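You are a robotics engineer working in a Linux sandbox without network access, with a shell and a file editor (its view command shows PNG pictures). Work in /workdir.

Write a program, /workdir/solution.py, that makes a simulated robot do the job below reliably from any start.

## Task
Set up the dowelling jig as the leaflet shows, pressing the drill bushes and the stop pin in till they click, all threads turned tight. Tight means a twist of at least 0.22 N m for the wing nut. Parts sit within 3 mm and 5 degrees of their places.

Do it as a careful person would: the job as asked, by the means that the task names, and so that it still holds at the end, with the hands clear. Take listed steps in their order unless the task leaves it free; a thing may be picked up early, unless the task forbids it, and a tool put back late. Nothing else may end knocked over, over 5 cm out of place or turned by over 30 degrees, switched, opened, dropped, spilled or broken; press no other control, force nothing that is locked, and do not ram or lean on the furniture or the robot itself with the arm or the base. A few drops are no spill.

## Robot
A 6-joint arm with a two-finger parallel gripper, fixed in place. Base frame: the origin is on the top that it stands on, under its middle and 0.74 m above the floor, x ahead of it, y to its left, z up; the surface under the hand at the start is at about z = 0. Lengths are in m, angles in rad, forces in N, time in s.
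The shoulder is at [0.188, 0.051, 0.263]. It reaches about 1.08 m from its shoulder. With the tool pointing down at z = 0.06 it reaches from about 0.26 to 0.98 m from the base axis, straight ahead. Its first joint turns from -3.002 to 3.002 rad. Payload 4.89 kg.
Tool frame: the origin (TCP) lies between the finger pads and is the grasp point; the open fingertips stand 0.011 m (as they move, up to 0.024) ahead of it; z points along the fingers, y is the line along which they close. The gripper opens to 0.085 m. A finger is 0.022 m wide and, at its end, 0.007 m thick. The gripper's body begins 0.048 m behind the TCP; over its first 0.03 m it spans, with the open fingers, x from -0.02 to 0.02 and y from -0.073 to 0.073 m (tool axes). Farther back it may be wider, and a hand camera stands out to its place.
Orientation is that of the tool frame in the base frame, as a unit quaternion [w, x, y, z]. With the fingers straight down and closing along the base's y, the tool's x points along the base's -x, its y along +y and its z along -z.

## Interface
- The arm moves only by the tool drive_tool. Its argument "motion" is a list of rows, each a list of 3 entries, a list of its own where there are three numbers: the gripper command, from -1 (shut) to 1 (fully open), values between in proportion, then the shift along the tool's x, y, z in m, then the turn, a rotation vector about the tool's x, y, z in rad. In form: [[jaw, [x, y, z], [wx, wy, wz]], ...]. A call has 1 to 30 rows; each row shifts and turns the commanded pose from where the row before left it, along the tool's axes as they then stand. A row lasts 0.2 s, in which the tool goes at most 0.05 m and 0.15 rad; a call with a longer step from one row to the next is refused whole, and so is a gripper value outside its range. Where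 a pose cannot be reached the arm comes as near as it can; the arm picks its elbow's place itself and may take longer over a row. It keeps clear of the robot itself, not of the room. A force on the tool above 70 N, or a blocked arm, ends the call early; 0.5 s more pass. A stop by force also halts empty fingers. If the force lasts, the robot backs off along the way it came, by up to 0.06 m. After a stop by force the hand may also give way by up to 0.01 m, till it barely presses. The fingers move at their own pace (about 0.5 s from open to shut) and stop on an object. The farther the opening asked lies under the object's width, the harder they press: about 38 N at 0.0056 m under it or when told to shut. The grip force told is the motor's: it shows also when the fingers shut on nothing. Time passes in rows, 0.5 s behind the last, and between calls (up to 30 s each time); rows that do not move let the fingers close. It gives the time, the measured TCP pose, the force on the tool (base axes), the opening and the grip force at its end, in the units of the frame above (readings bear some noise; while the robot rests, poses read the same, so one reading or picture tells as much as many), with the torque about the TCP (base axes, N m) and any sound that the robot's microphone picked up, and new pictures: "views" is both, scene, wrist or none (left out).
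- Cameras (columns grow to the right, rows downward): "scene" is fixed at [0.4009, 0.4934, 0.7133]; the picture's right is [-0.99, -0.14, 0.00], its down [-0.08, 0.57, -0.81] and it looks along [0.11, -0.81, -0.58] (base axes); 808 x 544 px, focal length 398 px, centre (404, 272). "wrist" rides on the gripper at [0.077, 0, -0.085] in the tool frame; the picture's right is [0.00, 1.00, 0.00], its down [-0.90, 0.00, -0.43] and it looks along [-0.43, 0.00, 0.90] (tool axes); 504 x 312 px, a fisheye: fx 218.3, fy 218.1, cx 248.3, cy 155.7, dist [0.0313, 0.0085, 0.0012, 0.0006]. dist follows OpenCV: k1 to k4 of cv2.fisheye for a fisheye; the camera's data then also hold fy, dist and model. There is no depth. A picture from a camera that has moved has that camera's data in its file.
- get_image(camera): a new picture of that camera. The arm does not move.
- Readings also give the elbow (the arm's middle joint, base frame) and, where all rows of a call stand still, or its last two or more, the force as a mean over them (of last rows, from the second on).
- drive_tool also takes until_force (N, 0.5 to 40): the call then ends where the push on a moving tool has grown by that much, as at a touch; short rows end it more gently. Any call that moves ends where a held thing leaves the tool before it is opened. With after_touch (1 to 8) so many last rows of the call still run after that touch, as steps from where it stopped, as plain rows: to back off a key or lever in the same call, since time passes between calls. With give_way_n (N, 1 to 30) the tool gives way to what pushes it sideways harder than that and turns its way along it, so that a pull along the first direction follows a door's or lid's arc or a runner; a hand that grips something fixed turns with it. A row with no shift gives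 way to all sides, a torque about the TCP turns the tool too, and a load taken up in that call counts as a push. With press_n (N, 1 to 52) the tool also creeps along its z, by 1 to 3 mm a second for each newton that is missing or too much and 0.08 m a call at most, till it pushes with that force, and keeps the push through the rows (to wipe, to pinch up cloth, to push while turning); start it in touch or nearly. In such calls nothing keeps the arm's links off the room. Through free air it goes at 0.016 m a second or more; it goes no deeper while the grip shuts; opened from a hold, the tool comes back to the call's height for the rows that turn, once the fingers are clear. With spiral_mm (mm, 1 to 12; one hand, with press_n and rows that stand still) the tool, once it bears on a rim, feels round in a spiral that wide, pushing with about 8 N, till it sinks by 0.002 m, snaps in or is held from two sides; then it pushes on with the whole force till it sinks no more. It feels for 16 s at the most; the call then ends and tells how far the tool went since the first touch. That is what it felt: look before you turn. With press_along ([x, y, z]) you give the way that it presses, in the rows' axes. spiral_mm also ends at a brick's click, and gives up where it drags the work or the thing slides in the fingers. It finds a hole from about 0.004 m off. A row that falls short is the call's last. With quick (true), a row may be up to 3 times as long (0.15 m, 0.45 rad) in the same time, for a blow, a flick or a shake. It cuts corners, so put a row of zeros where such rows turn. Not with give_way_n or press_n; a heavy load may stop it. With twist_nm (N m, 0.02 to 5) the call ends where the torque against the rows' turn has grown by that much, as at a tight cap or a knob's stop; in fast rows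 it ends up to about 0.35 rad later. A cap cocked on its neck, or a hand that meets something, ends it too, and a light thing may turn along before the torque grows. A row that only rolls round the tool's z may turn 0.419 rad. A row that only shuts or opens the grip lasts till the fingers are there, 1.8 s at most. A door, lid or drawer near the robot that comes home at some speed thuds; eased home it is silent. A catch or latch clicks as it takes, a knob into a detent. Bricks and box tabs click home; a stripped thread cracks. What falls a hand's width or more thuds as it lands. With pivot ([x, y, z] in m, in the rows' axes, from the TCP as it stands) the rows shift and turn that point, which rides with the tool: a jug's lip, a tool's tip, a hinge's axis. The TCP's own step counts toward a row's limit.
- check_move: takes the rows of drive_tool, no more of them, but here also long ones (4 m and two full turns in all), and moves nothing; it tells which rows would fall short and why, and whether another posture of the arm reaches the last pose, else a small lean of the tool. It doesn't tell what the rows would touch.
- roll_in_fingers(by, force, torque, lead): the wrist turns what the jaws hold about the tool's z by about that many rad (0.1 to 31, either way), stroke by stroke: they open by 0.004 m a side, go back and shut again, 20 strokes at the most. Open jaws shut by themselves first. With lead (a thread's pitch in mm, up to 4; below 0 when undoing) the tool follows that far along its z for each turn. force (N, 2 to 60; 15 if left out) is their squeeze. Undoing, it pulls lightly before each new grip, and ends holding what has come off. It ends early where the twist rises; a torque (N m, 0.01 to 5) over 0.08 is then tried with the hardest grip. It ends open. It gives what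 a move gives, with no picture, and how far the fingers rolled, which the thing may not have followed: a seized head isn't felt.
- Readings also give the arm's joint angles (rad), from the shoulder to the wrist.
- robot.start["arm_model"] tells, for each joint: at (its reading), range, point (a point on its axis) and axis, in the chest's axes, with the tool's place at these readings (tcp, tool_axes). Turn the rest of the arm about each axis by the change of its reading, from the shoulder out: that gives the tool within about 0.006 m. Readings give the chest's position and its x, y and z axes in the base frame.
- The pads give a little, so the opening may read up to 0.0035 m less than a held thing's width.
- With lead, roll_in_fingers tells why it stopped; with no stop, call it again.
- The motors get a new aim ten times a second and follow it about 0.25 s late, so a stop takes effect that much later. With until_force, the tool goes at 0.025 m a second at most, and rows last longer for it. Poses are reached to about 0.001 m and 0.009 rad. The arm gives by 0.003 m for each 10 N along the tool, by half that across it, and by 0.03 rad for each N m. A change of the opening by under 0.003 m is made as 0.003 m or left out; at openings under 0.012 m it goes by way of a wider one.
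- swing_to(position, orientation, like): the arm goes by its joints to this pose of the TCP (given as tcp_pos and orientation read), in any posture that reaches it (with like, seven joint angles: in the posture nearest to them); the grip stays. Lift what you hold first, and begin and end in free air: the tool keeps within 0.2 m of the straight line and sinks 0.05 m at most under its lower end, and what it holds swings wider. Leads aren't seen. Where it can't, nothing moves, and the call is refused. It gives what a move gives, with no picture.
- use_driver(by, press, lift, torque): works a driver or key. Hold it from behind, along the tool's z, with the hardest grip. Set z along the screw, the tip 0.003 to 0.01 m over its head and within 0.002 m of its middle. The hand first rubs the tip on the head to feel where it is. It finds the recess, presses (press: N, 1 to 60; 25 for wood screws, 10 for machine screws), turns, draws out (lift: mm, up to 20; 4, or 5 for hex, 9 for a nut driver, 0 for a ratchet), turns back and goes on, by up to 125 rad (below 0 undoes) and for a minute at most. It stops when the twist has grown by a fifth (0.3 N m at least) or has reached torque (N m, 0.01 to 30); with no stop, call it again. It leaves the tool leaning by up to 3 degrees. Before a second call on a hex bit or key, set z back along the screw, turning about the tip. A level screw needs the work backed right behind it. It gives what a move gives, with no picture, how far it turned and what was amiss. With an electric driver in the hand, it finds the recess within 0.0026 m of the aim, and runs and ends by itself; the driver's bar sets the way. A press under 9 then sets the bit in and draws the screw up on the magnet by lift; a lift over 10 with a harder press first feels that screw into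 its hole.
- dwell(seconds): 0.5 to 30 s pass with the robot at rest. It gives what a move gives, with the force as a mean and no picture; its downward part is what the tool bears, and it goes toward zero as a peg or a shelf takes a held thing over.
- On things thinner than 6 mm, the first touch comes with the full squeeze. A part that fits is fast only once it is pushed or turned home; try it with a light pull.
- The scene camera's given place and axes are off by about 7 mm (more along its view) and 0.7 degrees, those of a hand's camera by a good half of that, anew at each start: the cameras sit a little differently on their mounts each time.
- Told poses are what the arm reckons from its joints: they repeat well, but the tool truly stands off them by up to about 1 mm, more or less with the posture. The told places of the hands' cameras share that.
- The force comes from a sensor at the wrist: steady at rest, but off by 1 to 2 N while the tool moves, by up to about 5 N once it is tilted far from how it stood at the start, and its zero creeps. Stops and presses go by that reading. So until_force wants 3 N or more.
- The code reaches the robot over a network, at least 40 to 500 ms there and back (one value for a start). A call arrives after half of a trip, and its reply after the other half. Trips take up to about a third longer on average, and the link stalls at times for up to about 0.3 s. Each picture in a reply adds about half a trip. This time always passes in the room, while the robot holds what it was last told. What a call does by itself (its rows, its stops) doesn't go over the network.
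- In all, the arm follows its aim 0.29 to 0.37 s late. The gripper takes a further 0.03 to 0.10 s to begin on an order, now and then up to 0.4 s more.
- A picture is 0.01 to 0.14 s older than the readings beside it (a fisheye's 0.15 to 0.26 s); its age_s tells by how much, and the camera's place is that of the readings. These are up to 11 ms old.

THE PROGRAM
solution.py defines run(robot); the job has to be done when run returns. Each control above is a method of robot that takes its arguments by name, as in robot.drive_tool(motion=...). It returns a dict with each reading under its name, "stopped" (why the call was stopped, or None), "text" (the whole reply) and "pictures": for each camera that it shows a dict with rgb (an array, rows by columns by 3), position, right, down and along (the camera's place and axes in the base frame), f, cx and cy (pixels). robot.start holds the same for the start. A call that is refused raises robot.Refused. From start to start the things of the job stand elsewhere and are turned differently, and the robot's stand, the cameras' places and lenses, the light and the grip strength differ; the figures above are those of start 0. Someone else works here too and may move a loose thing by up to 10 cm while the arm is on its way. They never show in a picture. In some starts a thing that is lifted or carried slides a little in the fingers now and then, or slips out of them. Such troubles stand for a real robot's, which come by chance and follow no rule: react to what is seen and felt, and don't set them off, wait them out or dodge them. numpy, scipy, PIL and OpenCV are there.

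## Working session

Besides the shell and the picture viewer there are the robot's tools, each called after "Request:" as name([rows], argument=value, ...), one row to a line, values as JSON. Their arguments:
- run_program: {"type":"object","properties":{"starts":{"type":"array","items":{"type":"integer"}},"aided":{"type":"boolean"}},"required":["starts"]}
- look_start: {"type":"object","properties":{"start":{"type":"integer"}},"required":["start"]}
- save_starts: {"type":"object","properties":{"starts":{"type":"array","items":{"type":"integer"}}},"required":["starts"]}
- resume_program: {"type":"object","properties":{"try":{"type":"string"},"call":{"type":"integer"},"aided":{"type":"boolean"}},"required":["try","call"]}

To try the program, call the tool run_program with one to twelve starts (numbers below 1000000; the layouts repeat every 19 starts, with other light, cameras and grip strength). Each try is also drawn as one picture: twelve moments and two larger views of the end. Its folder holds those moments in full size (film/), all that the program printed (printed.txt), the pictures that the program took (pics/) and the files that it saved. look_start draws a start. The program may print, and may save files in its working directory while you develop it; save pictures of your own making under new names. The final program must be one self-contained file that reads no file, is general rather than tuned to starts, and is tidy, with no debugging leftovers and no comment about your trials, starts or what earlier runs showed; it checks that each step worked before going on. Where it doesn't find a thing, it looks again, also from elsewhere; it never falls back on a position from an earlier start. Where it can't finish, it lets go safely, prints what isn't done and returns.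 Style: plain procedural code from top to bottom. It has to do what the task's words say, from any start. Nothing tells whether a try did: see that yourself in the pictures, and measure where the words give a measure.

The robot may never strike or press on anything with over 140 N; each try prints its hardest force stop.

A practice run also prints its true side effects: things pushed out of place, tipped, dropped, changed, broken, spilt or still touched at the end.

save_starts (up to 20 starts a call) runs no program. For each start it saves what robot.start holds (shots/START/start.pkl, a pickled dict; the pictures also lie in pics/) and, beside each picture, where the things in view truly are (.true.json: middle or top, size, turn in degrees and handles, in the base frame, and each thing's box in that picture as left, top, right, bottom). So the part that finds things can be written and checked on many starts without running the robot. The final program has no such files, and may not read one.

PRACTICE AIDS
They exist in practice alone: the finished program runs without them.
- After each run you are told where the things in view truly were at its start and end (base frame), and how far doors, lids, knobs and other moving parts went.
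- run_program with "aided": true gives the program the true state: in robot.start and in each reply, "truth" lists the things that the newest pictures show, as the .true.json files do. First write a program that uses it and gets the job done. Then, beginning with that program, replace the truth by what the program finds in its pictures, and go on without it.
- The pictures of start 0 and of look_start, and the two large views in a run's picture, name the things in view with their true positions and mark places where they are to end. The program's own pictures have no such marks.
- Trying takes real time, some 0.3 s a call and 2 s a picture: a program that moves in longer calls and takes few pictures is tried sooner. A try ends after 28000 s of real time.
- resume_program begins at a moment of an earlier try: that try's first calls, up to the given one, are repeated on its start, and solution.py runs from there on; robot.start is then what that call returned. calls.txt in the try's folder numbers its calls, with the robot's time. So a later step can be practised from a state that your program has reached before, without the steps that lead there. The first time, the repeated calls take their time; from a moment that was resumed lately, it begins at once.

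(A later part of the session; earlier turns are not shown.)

View /workdir/tmp/m0.png

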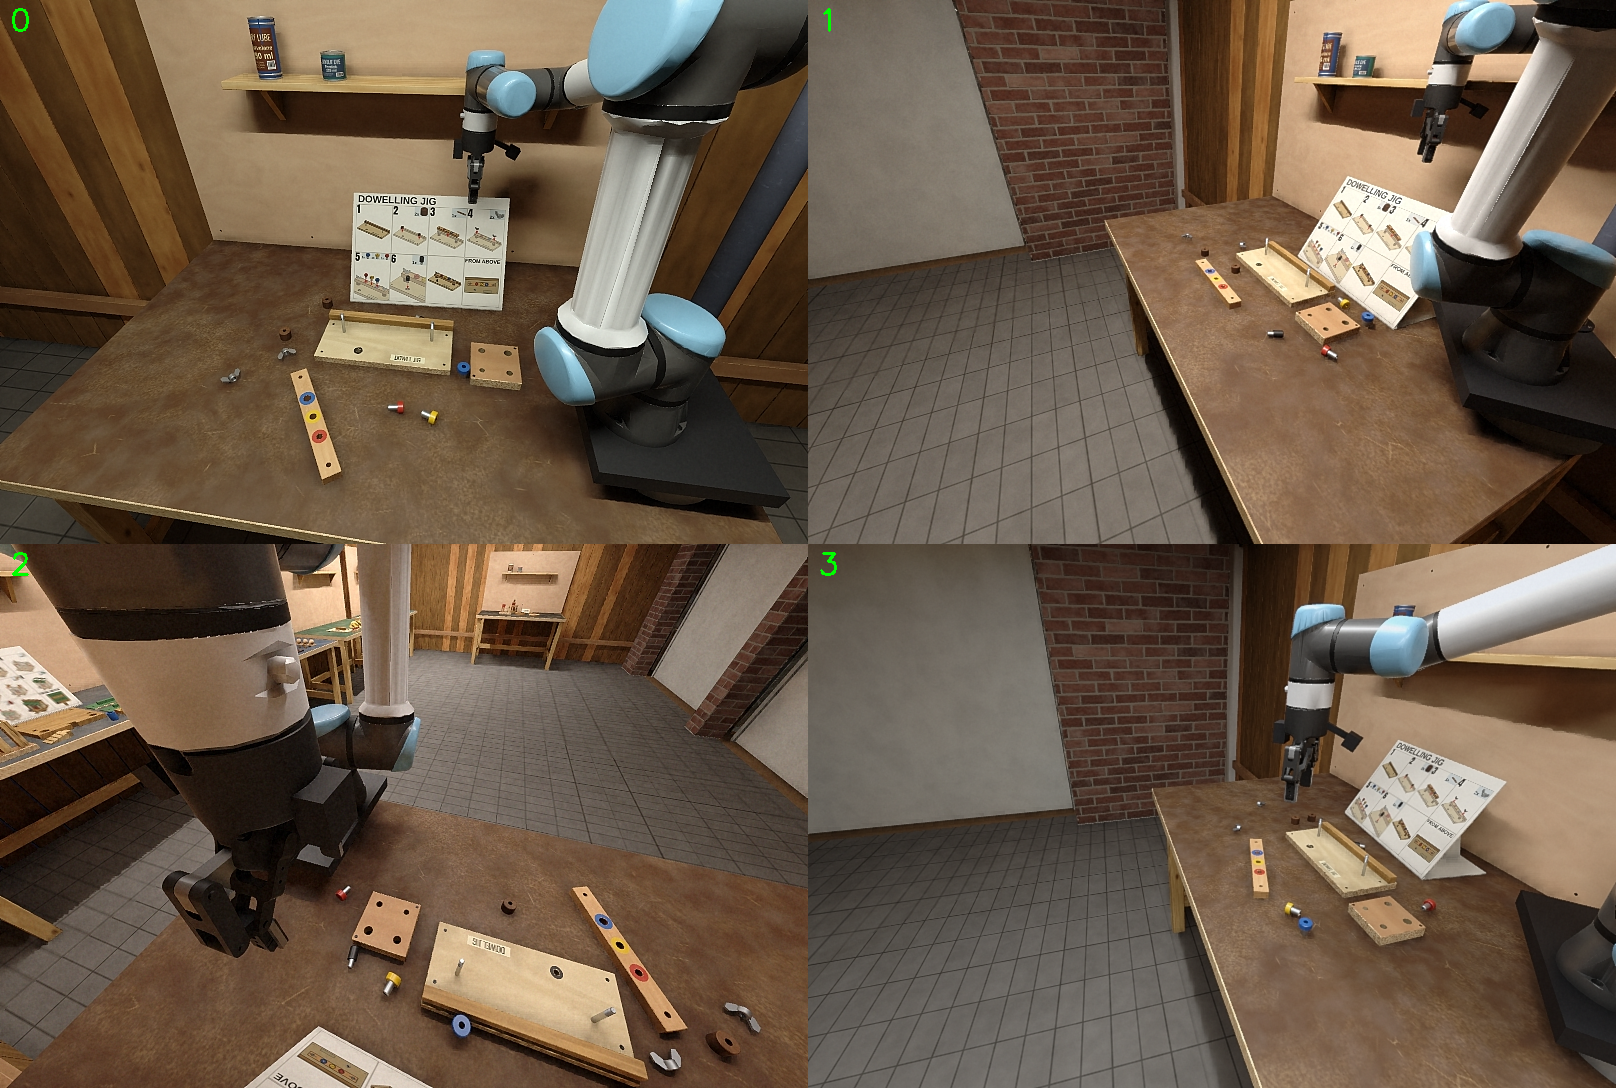

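View /workdir/tmp/m1.png

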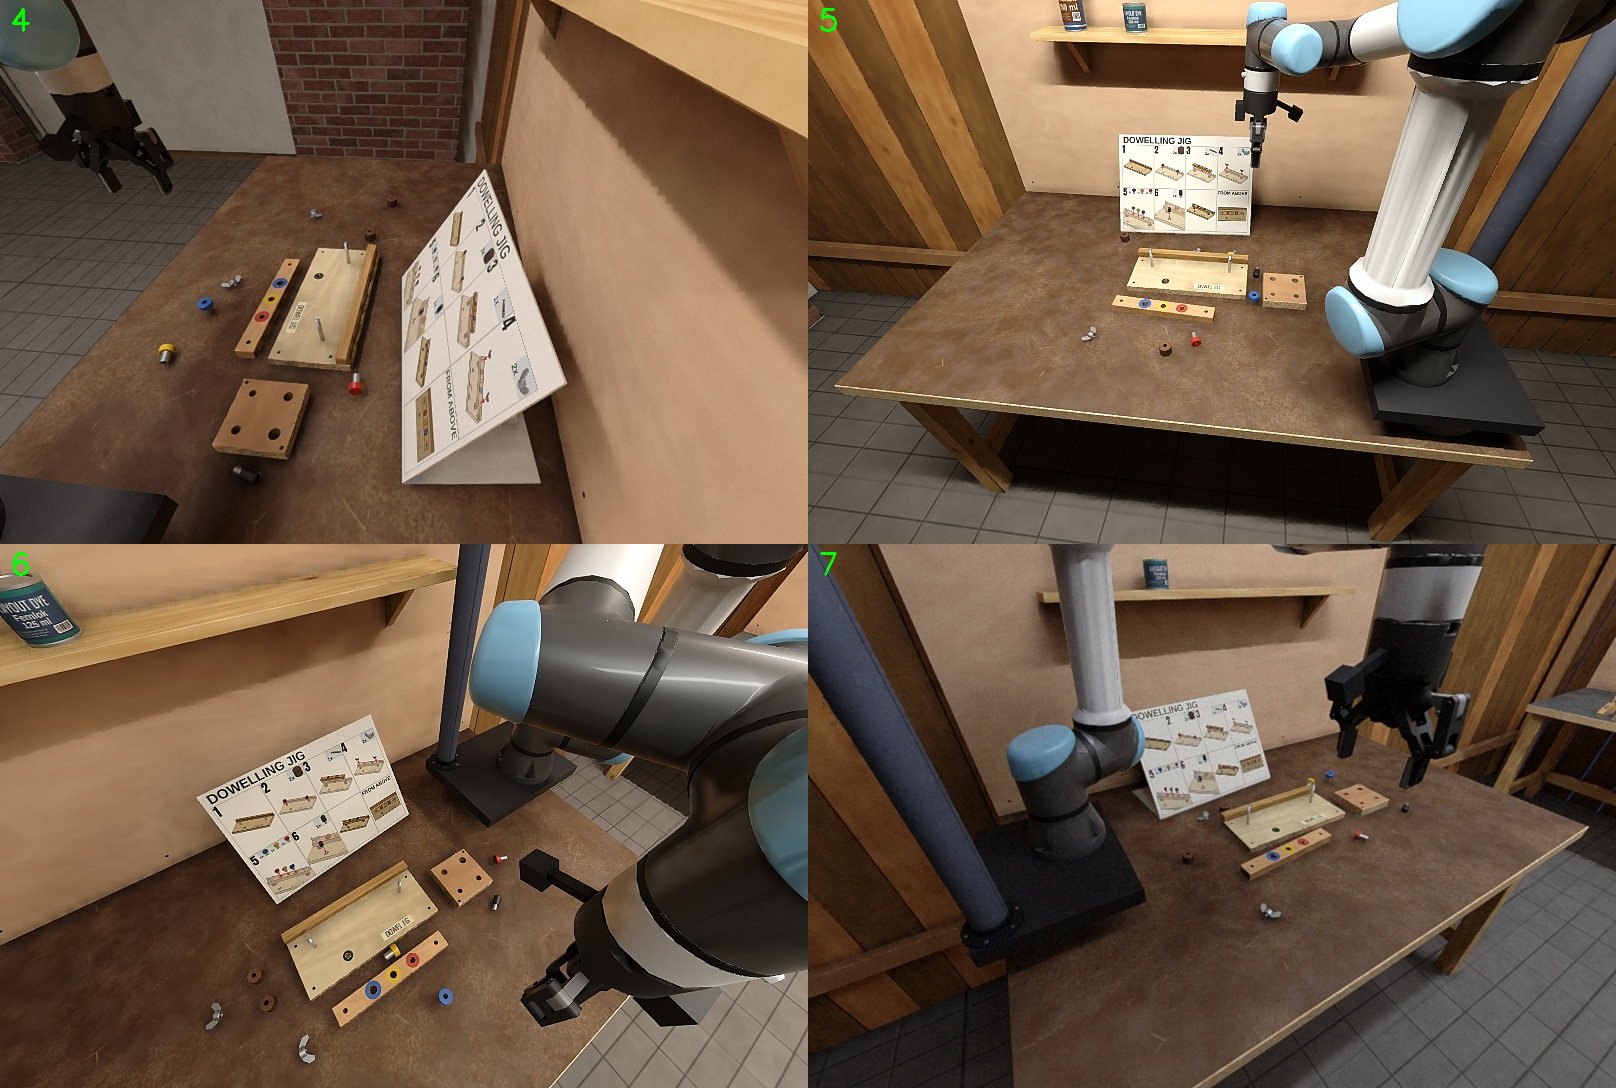

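View /workdir/tmp/m2.png

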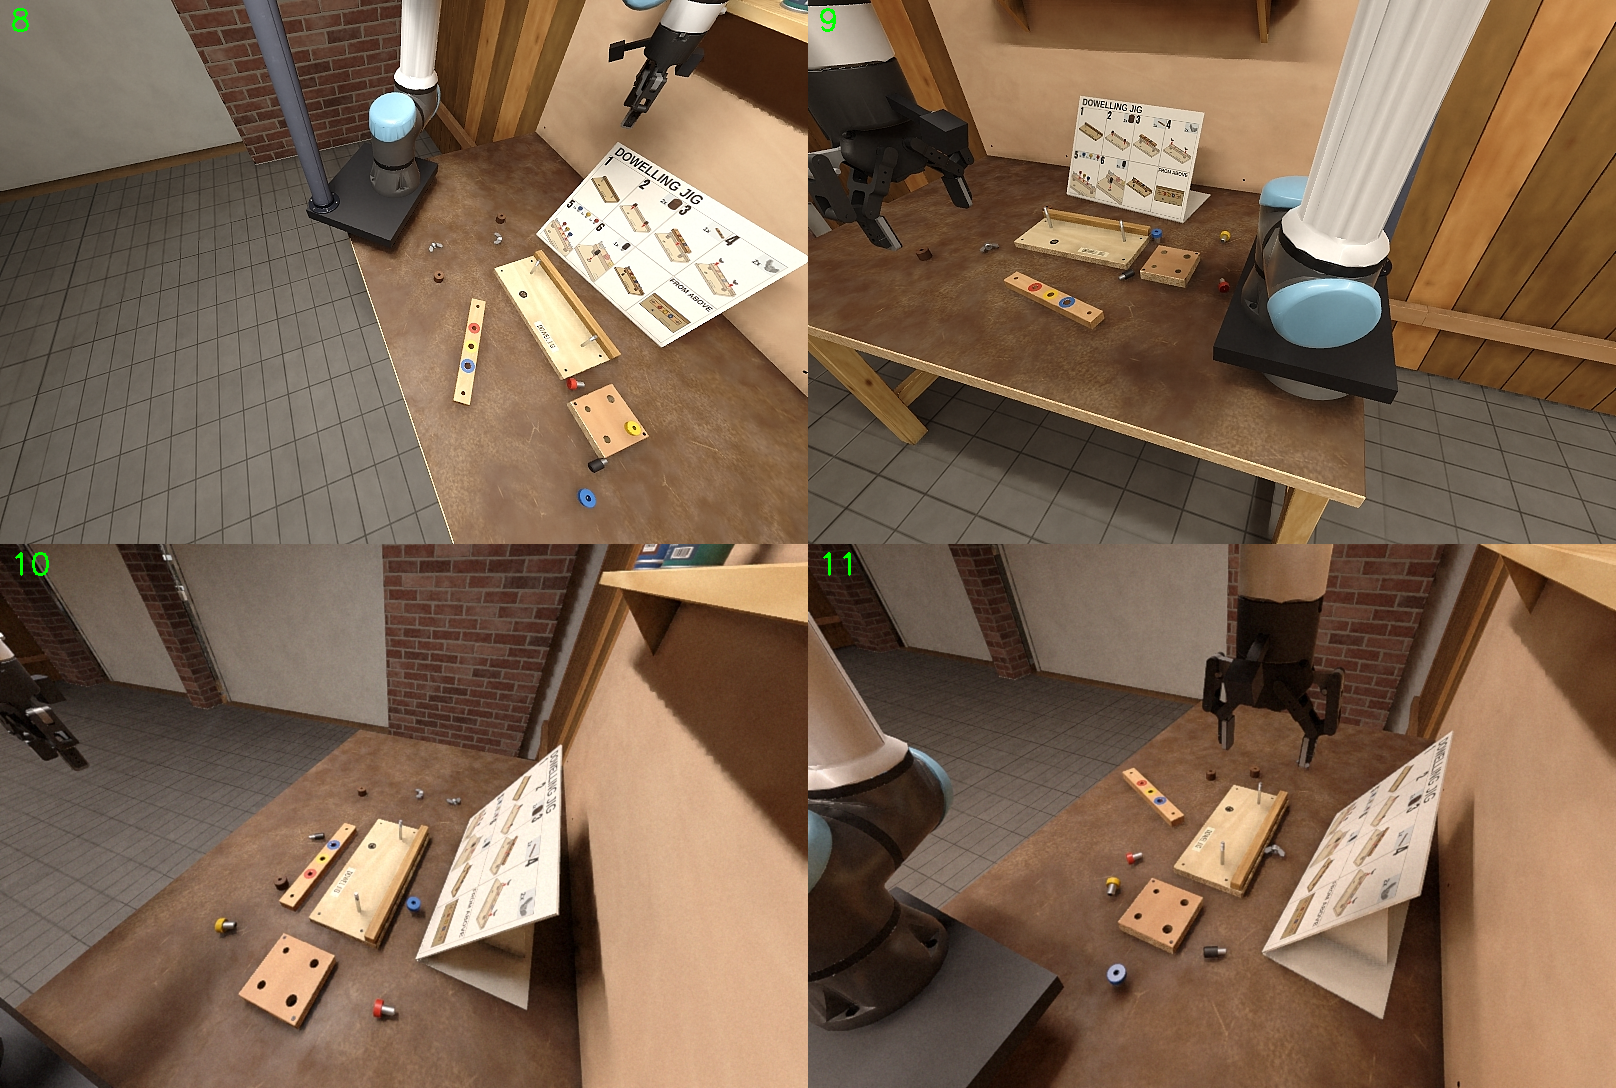

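View /workdir/tmp/m3.png

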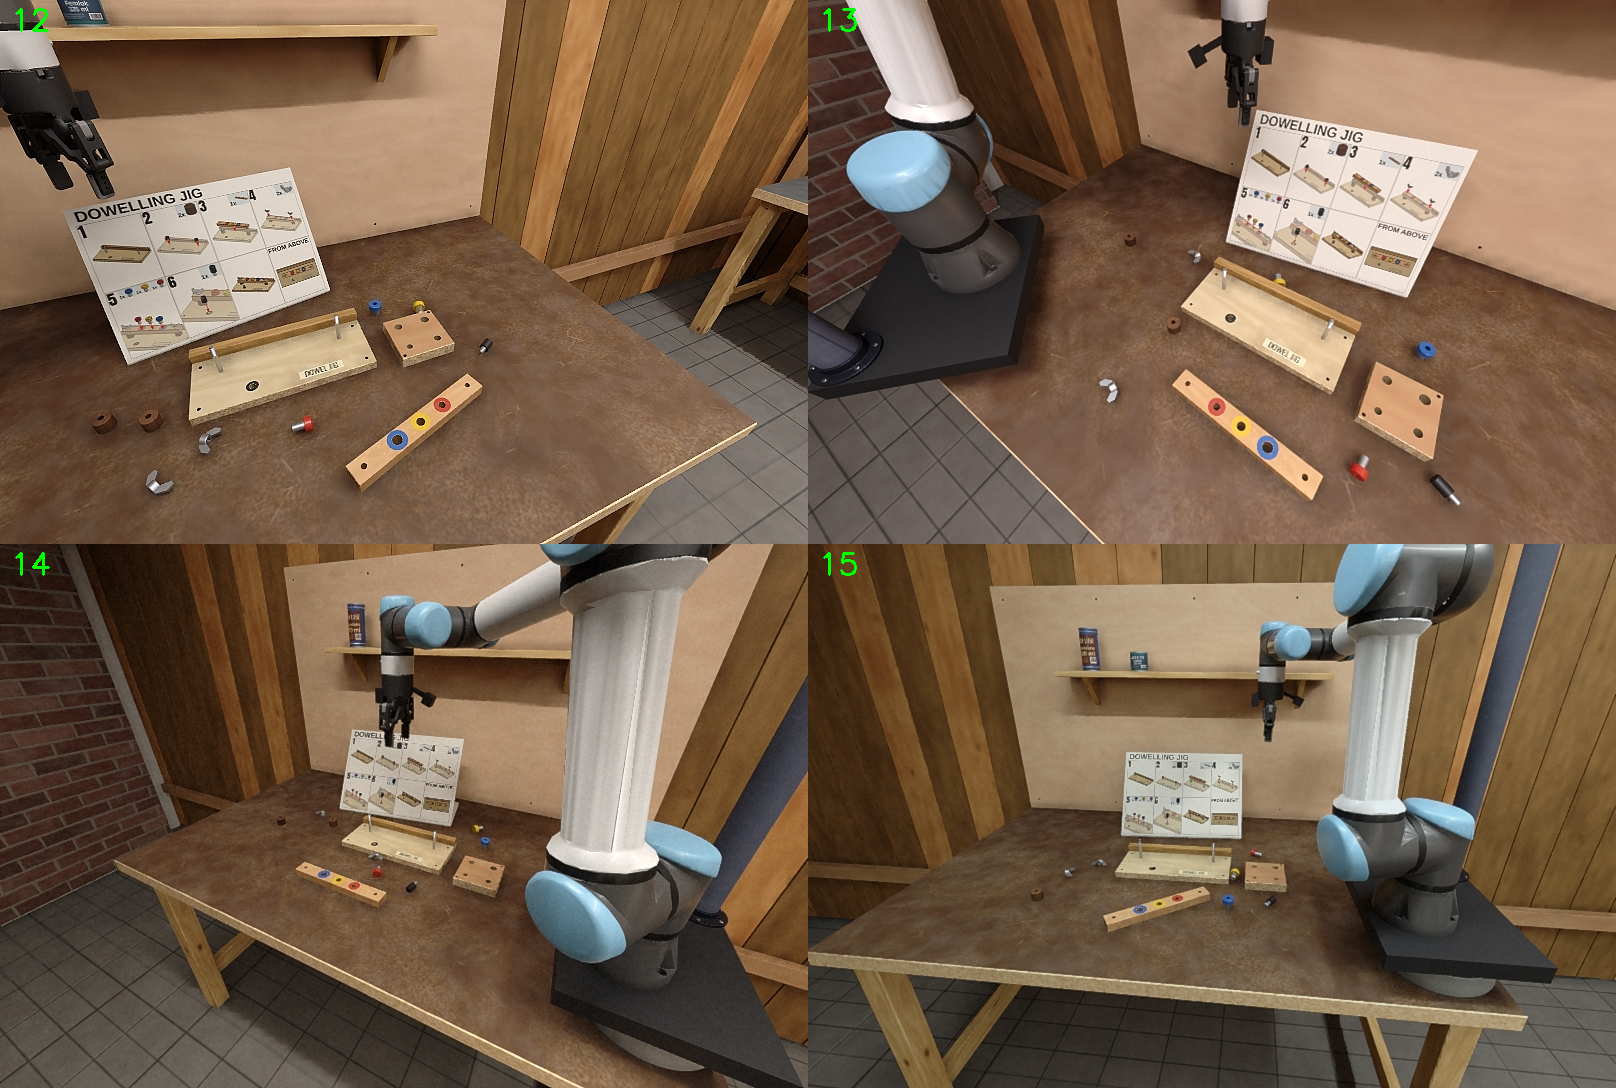

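View /workdir/tmp/m4.png

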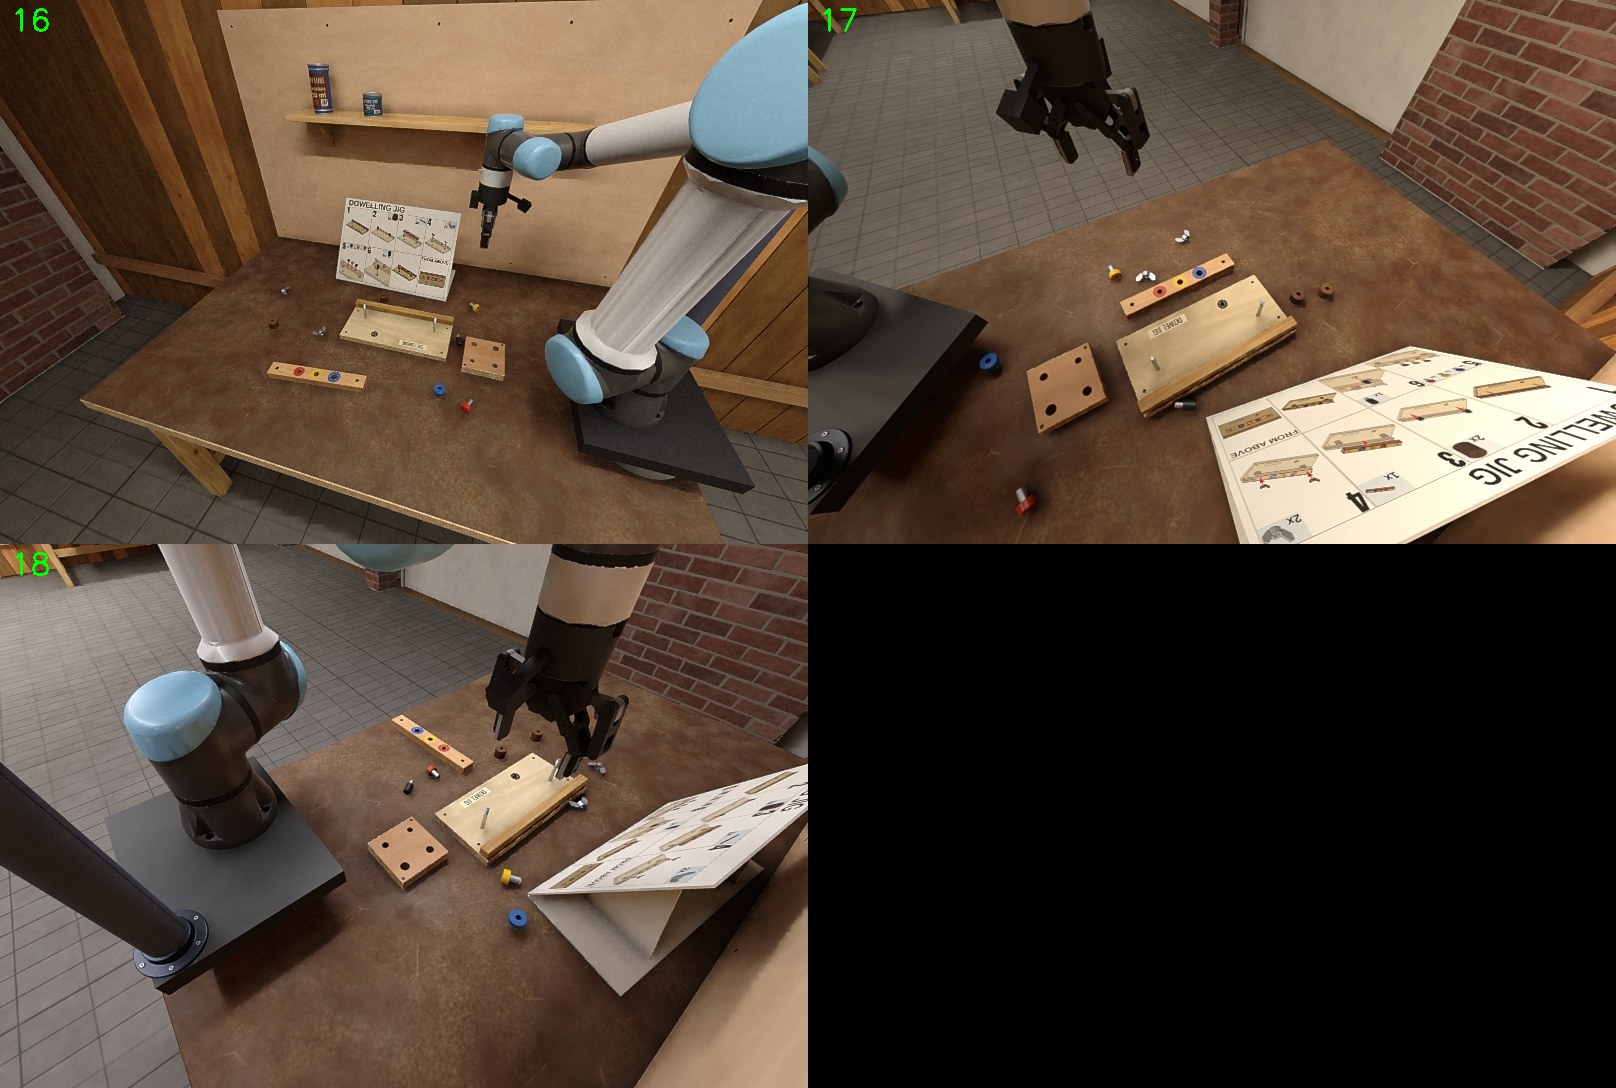

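View /workdir/tmp/w.png

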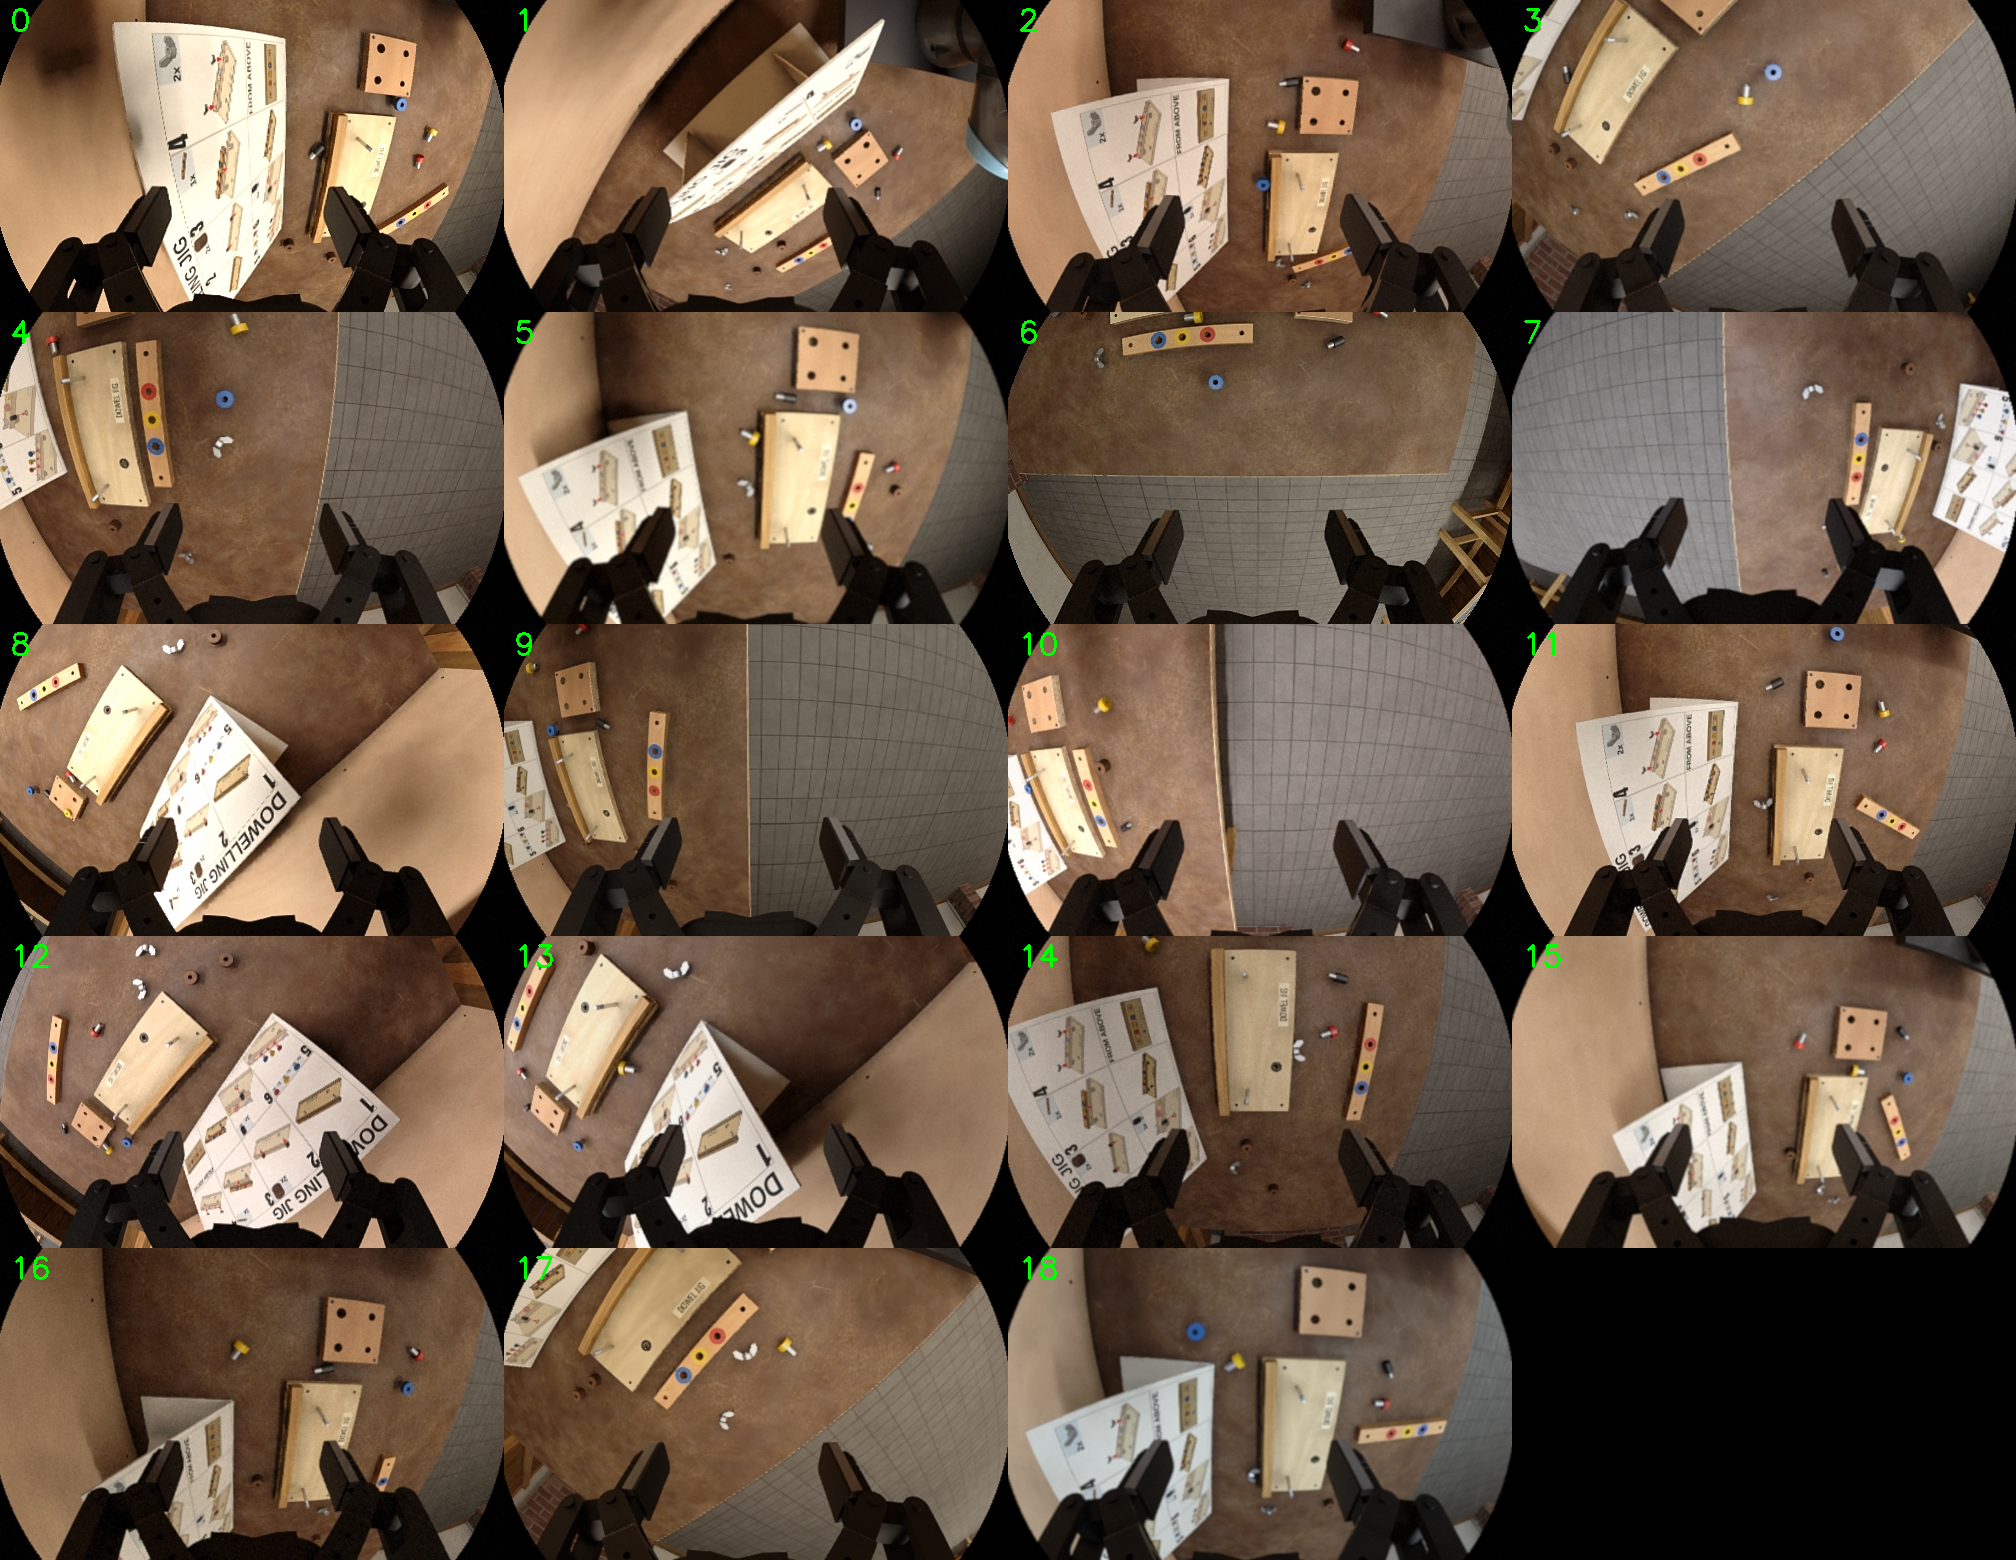

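```bash
cd /workdir; cat > tmp/leaf.py <<'E'
import pickle, numpy as np, cv2, json
Q={0:[(353,193),(510,197),(502,310),(350,302)],12:[(63,209),(291,167),(330,291),(127,364)],13:[(449,110),(670,151),(600,297),(418,242)],6:[(197,253),(371,170),(410,268),(277,360)],8:[(615,143),(812,257),(661,347),(537,235)],5:[(311,134),(443,136),(442,235),(313,232)]}
o=[]
for s,q in Q.items():
    d=pickle.load(open(f'shots/{s}/start.pkl','rb'))
    im=d['pictures']['scene']['rgb'][:,:,::-1].copy()
    H=cv2.getPerspectiveTransform(np.float32(q),np.float32([(0,0),(840,0),(840,594),(0,594)]))
    o.append(cv2.warpPerspective(im,H,(840,594),flags=cv2.INTER_CUBIC))
cv2.imwrite('tmp/leaf.png',np.vstack([np.hstack(o[0:2]),np.hstack(o[2:4])]))
E
python3 tmp/leaf.py
```

```text
(no output)
```

View /workdir/tmp/leaf.png

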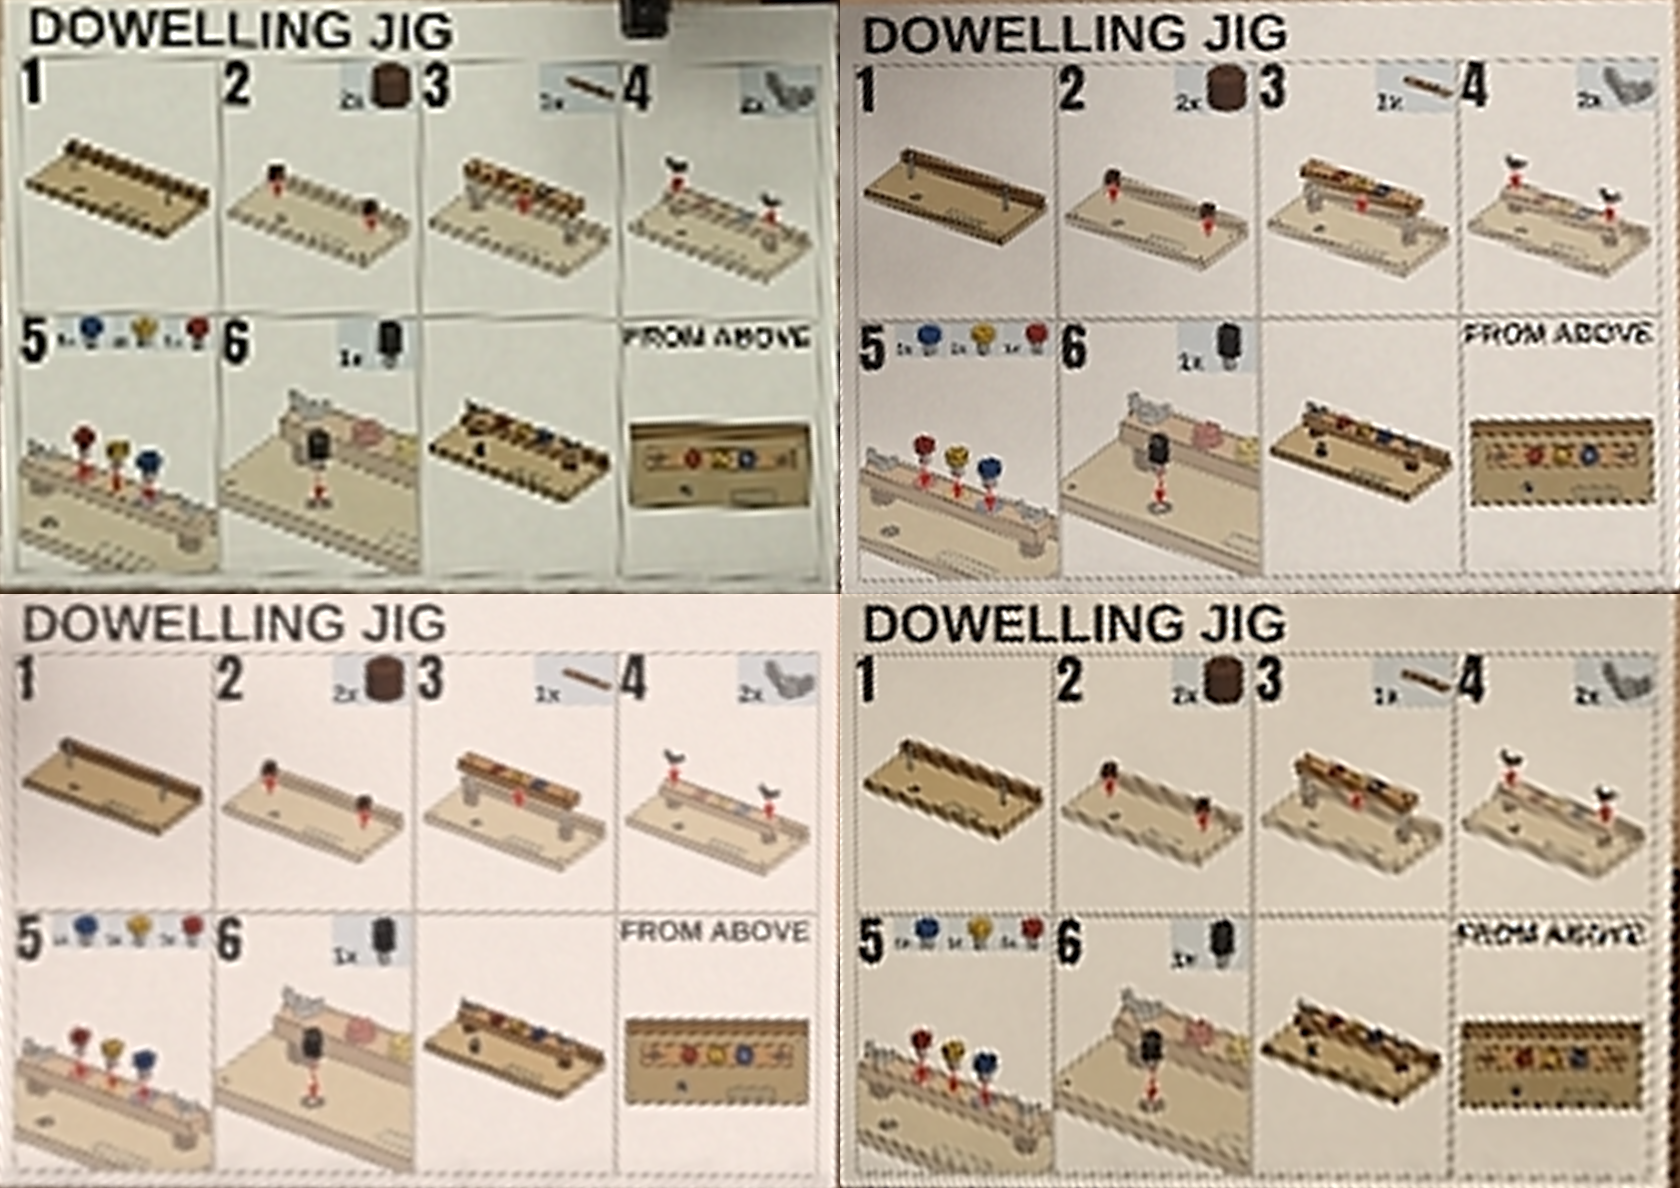

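```bash
cd /workdir; cat > tmp/arm.py <<'E'
import pickle, numpy as np
from scipy.spatial.transform import Rotation as Rot
np.set_printoptions(precision=4,suppress=True,linewidth=200)
for s in [0,1,6,8,14,16]:
    d=pickle.load(open(f'shots/{s}/start.pkl','rb')); m=d['arm_model']
    P=np.array(m['point']);A=np.array(m['axis']);at=np.array(m['at'])
    # bring to zero angles
    P=P.copy();A=A.copy();tcp=np.array(m['tcp']);R=np.array(m['tool_axes']).T
    for i in range(7):
        if not A[i].any(): continue
        r=Rot.from_rotvec(-at[i]*A[i]/np.linalg.norm(A[i])).as_matrix()
        P[i+1:]=(P[i+1:]-P[i])@r.T+P[i];A[i+1:]=A[i+1:]@r.T;tcp=r@(tcp-P[i])+P[i];R=r@R
    print(s,d['chest position'],P.ravel(),tcp)
    if s==0: print(A,R,m['range'])
    w=d['pictures']['wrist']; q=d['orientation']; Rt=Rot.from_quat(q[1:]+q[:1]).as_matrix()
    print('   cam',Rt.T@(w['position']-d['tcp_pos']),Rt.T@w['right'],Rt.T@w['along'],w['cx'],w['cy'],w['fy'],w['dist'])
E
python3 tmp/arm.py
cat > solution.py <<'E'
import numpy as np, pickle, os, time
from scipy.spatial.transform import Rotation as Rot
def pose(r):
    q=r['orientation']; return np.array(r['tcp_pos']),Rot.from_quat([q[1],q[2],q[3],q[0]]).as_matrix()
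def down(yaw,tilt=0):
    return Rot.from_euler('z',yaw).as_matrix()@np.diag([-1.,1,-1])@Rot.from_euler('y',tilt).as_matrix()
def run(robot):
    print(os.getcwd(),os.listdir('.'),os.path.exists('/workdir/shots'),os.cpu_count())
    print([a for a in dir(robot) if not a.startswith('_')])
    S={'r':robot.start}; log=[]
    def go(p,R,views='wrist',jaw=1):
        p0,R0=pose(S['r']); rv=Rot.from_matrix(R0.T@R).as_rotvec(); d=np.array(p)-p0
        n=int(max(np.linalg.norm(d)/0.04,np.linalg.norm(rv)/0.14))+1
        rows=[[jaw,list((R0@Rot.from_rotvec(rv*i/n).as_matrix()).T@d/n),list(rv/n)] for i in range(n)]
        t=time.time()
        r=robot.drive_tool(motion=rows+[[jaw,[0,0,0],[0,0,0]]]*2); S['r']=r
        p1,R1=pose(r); print('err',np.round(p1-p,4),np.round(Rot.from_matrix(R.T@R1).as_rotvec(),4),r['stopped'],r['time'],round(time.time()-t,2))
        if views:
            g=robot.get_image(camera='wrist'); 
            if not log: print(g['text'],list(g),r['text'],list(r))
            log.append((r,g))
    go([0.45,-0.2,0.3],down(0))
    go([0.6,-0.17,0.25],down(0,-0.4))
    go([0.66,-0.17,0.12],down(0,-0.4))
    go([0.52,-0.17,0.12],down(0,-0.4))
    go([0.32,-0.13,0.10],down(0,-0.4))
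    go([0.33,-0.13,0.08],down(0.5,0))
    go([0.48,0.0,0.05],down(0,0))
    go([0.48,0.0,0.05],down(-1.2,0))
    go([0.66,0.04,0.12],down(0,-0.4))
    go([0.80,-0.13,0.05],down(0,0))
    go([0.80,-0.13,0.05],down(1.0,0))
    go([0.80,-0.13,0.05],down(-1.0,0))
    go([0.70,-0.17,0.12],down(-1.57,0))
    go([0.58,-0.21,0.10],down(-1.57,0.3))
    go([0.48,-0.26,0.10],down(-1.57,0))
    go([0.58,-0.17,0.25],down(-1.57,0))
    go([0.58,-0.17,0.25],down(-2.8,0))
    go([0.58,-0.17,0.25],down(-1.57,0),None)
    go([0.58,-0.17,0.25],down(0,0),None)
    go([0.58,-0.17,0.25],down(1.57,0))
    pickle.dump(log,open('log.pkl','wb'))
E
```

```text
0 [-0.0003, -0.0001, 0.2629] [0.06   0.     0.     0.06   0.138  0.     0.06   0.138  0.     0.06   0.007  0.425  0.0599 0.007  0.817  0.0599 0.1339 0.817  0.1599 0.2339 0.8171] [0.1599 0.376  0.8171]
[[ 0.  0.  1.]
 [-0.  1.  0.]
 [ 0.  0.  0.]
 [-0.  1.  0.]
 [ 0. -1.  0.]
 [-1. -0. -0.]
 [-0.  1. -0.]] [[-1.     -0.0001 -0.    ]
 [-0.      0.      1.    ]
 [-0.0001  1.     -0.    ]] [[-2.96706, 2.96706], [-1.65806, 1.95477], [0.0, 0.0], [0.03491, 2.86234], [-1.15192, 4.76475], [-2.96706, 2.96706], [-3.05433, 3.05433]]
   cam [ 0.0766  0.0008 -0.0851] [0.0013 1.     0.    ] [-0.4281  0.0005  0.9037] 248.3 155.7 218.1 [0.0313 0.0085 0.0012 0.0006]
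1 [-0.0, -0.0, 0.2631] [0.06   0.     0.     0.06   0.138  0.     0.06   0.138  0.     0.06   0.007  0.4251 0.06   0.007  0.8171 0.06   0.134  0.8171 0.16   0.234  0.817 ] [0.16   0.3761 0.817 ]
   cam [ 0.0768  0.0007 -0.0848] [-0.0001  1.      0.0002] [-0.4292 -0.0002  0.9032] 248.3 155.7 218.1 [0.0313 0.0085 0.0012 0.0006]
6 [-0.0015, 0.0001, 0.263] [0.06   0.     0.     0.06   0.138  0.     0.06   0.138  0.     0.06   0.007  0.425  0.0599 0.007  0.817  0.0599 0.134  0.817  0.1599 0.234  0.817 ] [0.1599 0.376  0.8171]
   cam [ 0.0768  0.0008 -0.0845] [ 0.0002  1.     -0.0005] [-0.4286  0.0005  0.9035] 248.3 155.7 218.1 [0.0313 0.0085 0.0012 0.0006]
8 [-0.0001, -0.0001, 0.2631] [0.06   0.     0.     0.06   0.138  0.     0.06   0.138  0.     0.06   0.007  0.425  0.0599 0.007  0.817  0.0599 0.134  0.817  0.16   0.2341 0.817 ] [0.1599 0.3761 0.817 ]
   cam [ 0.0766  0.0006 -0.085 ] [0.0006 1.     0.0024] [-0.4304 -0.0019  0.9026] 248.3 155.7 218.1 [0.0313 0.0085 0.0012 0.0006]
14 [0.0, -0.0001, 0.2631] [0.06   0.     0.     0.06   0.138  0.     0.06   0.138  0.     0.06   0.007  0.425  0.0601 0.007  0.8171 0.0601 0.134  0.8171 0.16   0.2339 0.8171] [0.16   0.376  0.8171]
   cam [ 0.0768  0.0008 -0.0845] [0.0005 1.     0.    ] [-0.4294  0.0001  0.9032] 248.3 155.7 218.1 [0.0313 0.0085 0.0012 0.0006]
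16 [0.0, -0.0001, 0.2629] [0.06   0.     0.     0.06   0.138  0.     0.06   0.138  0.     0.0601 0.007  0.4251 0.0601 0.0069 0.8171 0.0601 0.134  0.8171 0.1601 0.2339 0.8171] [0.1601 0.376  0.8171]
   cam [ 0.0768  0.0008 -0.0849] [0.0008 1.     0.0001] [-0.4315  0.0002  0.9022] 248.3 155.7 218.1 [0.0313 0.0085 0.0012 0.0006]
```

Request:
run_program(starts=[0], aided=true)

```text
start 0: the program ran to its end; ended at 55 s after 38 calls; force stops 0; side effects: none; picture: runs/003_start0/film.png
truly, at the start (base frame, m): jig riser middle [0.739, -0.314, 0.012], turned 135.0 degrees; jig riser middle [0.807, -0.18, 0.012], turned 9.0 degrees; guide bar middle [0.656, 0.046, 0.011], turned -57.0 degrees; red drill bush middle [0.497, -0.006, 0.012], turned 10.0 degrees; yellow drill bush middle [0.427, 0.005, 0.013], turned -18.0 degrees; blue drill bush middle [0.361, -0.118, 0.016], turned 166.0 degrees; stop pin middle [0.474, -0.283, 0.009], turned -37.0 degrees; wing nut middle [0.877, -0.036, 0.009], turned 55.0 degrees; wing nut middle [0.781, -0.12, 0.009], turned -139.0 degrees; jig leaflet middle [0.476, -0.444, 0.133], turned -177.0 degrees
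truly, at the end (base frame, m): jig riser middle [0.739, -0.314, 0.012], turned 135.0 degrees; jig riser middle [0.807, -0.18, 0.012], turned 9.0 degrees; guide bar middle [0.656, 0.046, 0.011], turned -57.0 degrees; red drill bush middle [0.497, -0.006, 0.012], turned 10.0 degrees; yellow drill bush middle [0.427, 0.005, 0.013], turned -18.0 degrees; blue drill bush middle [0.361, -0.118, 0.016], turned 166.0 degrees; stop pin middle [0.474, -0.283, 0.009], turned -37.0 degrees; wing nut middle [0.877, -0.036, 0.009], turned 55.0 degrees; wing nut middle [0.781, -0.12, 0.009], turned -139.0 degrees; jig leaflet middle [0.476, -0.444, 0.133], turned -177.0 degrees
/workdir/runs/003_start0 ['.link', 'solution.py', 'printed.txt', 'pics'] True 2
['Refused', 'start']
err [0.0004 0.0006 0.0001] [0.    0.002 0.002] None 2.3 1.12
taken ['stopped', 'text', 'taken', 'truth', 'pictures'] time: 2.3
tcp_pos: [0.4504, -0.1994, 0.3001]
orientation: [-0.001, 0.001, 1.0, 0.0]
contact_force: [-0.5, 0.1, 0.8]
mean force: [0.1, 0.7, 0.77]
ft_torque: [0.0, -0.08, 0.01]
width: 0.0852
grip_force: 0.0
joint angles: [-0.784, -0.112, 0.0, 2.056, 1.944, 1.571, -0.782]
elbow: [0.0311, 0.0381, 0.685]
joints allow a turn about the tool's z of: [3.84, -2.269]
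chest position: [-0.0003, -0.0001, 0.2629]
chest axes: [[1.0, 0.0, 0.0], [0.0, 1.0, 0.0], [0.0, 0.0, 1.0]] ['stopped', 'text', 'time', 'tcp_pos', 'orientation', 'contact_force', 'mean force', 'ft_torque', 'width', 'grip_force', 'joint angles', 'elbow', "joints allow a turn about the tool's z of", 'chest position', 'chest axes', 'truth', 'pictures']
err [-0.0008 -0.0004 -0.0001] [0.     0.0013 0.    ] None 4.6 1.06
err [ 0.0012 -0.0001  0.0003] [0.     0.0013 0.    ] None 6.8 1.03
err [-0.0002  0.     -0.0003] [ 0.002  -0.0026 -0.0004] None 8.9 1.01
err [ 0.0693 -0.0142  0.0064] [ 0.     -0.0046  0.    ] None 10.8 0.88
err [0.0002 0.0003 0.0003] [-0.0024  0.0014 -0.0011] None 13.2 1.1
err [ 0.0001 -0.0003 -0.0005] [0.002 0.    0.   ] None 15.8 1.15
err [ 0.     -0.0005  0.0003] [ 0.0028  0.0005 -0.0046] None 18.9 1.36
err [-0.0003 -0.0002  0.0013] [ 0.0032 -0.0007  0.0055] None 22.1 1.34
err [ 0.0002 -0.0004 -0.0005] [ 0.    -0.004  0.002] None 24.6 1.24
err [0.0003 0.0001 0.0005] [-0.0045 -0.0002 -0.006 ] None 27.6 1.31
err [0.     0.0002 0.0009] [ 0.001   0.0018 -0.0011] None 31.9 2.0
err [-0.0001  0.0008 -0.0003] [ 0.     -0.0028  0.0036] None 34.2 1.09
err [ 0.      0.0002 -0.001 ] [-0.006  -0.002   0.0013] None 36.4 0.99
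err [ 0.0002 -0.0009  0.0001] [-0.      0.0028 -0.0049] None 38.4 0.96
err [ 0.0007 -0.0002 -0.0007] [ 0.0014 -0.0014  0.0036] None 40.9 1.13
err [0.0003 0.     0.001 ] [ 0.0007 -0.0039 -0.0061] None 44.1 1.44
err [0.     0.0005 0.    ] [-0.0042  0.0014  0.0065] None 47.2 1.42
err [ 0.      0.0007 -0.0002] [-0.004  0.    -0.004] None 50.8 1.68
err [ 0.0001  0.0001 -0.0004] [ 0.0028 -0.      0.0049] None 54.3 1.85
```

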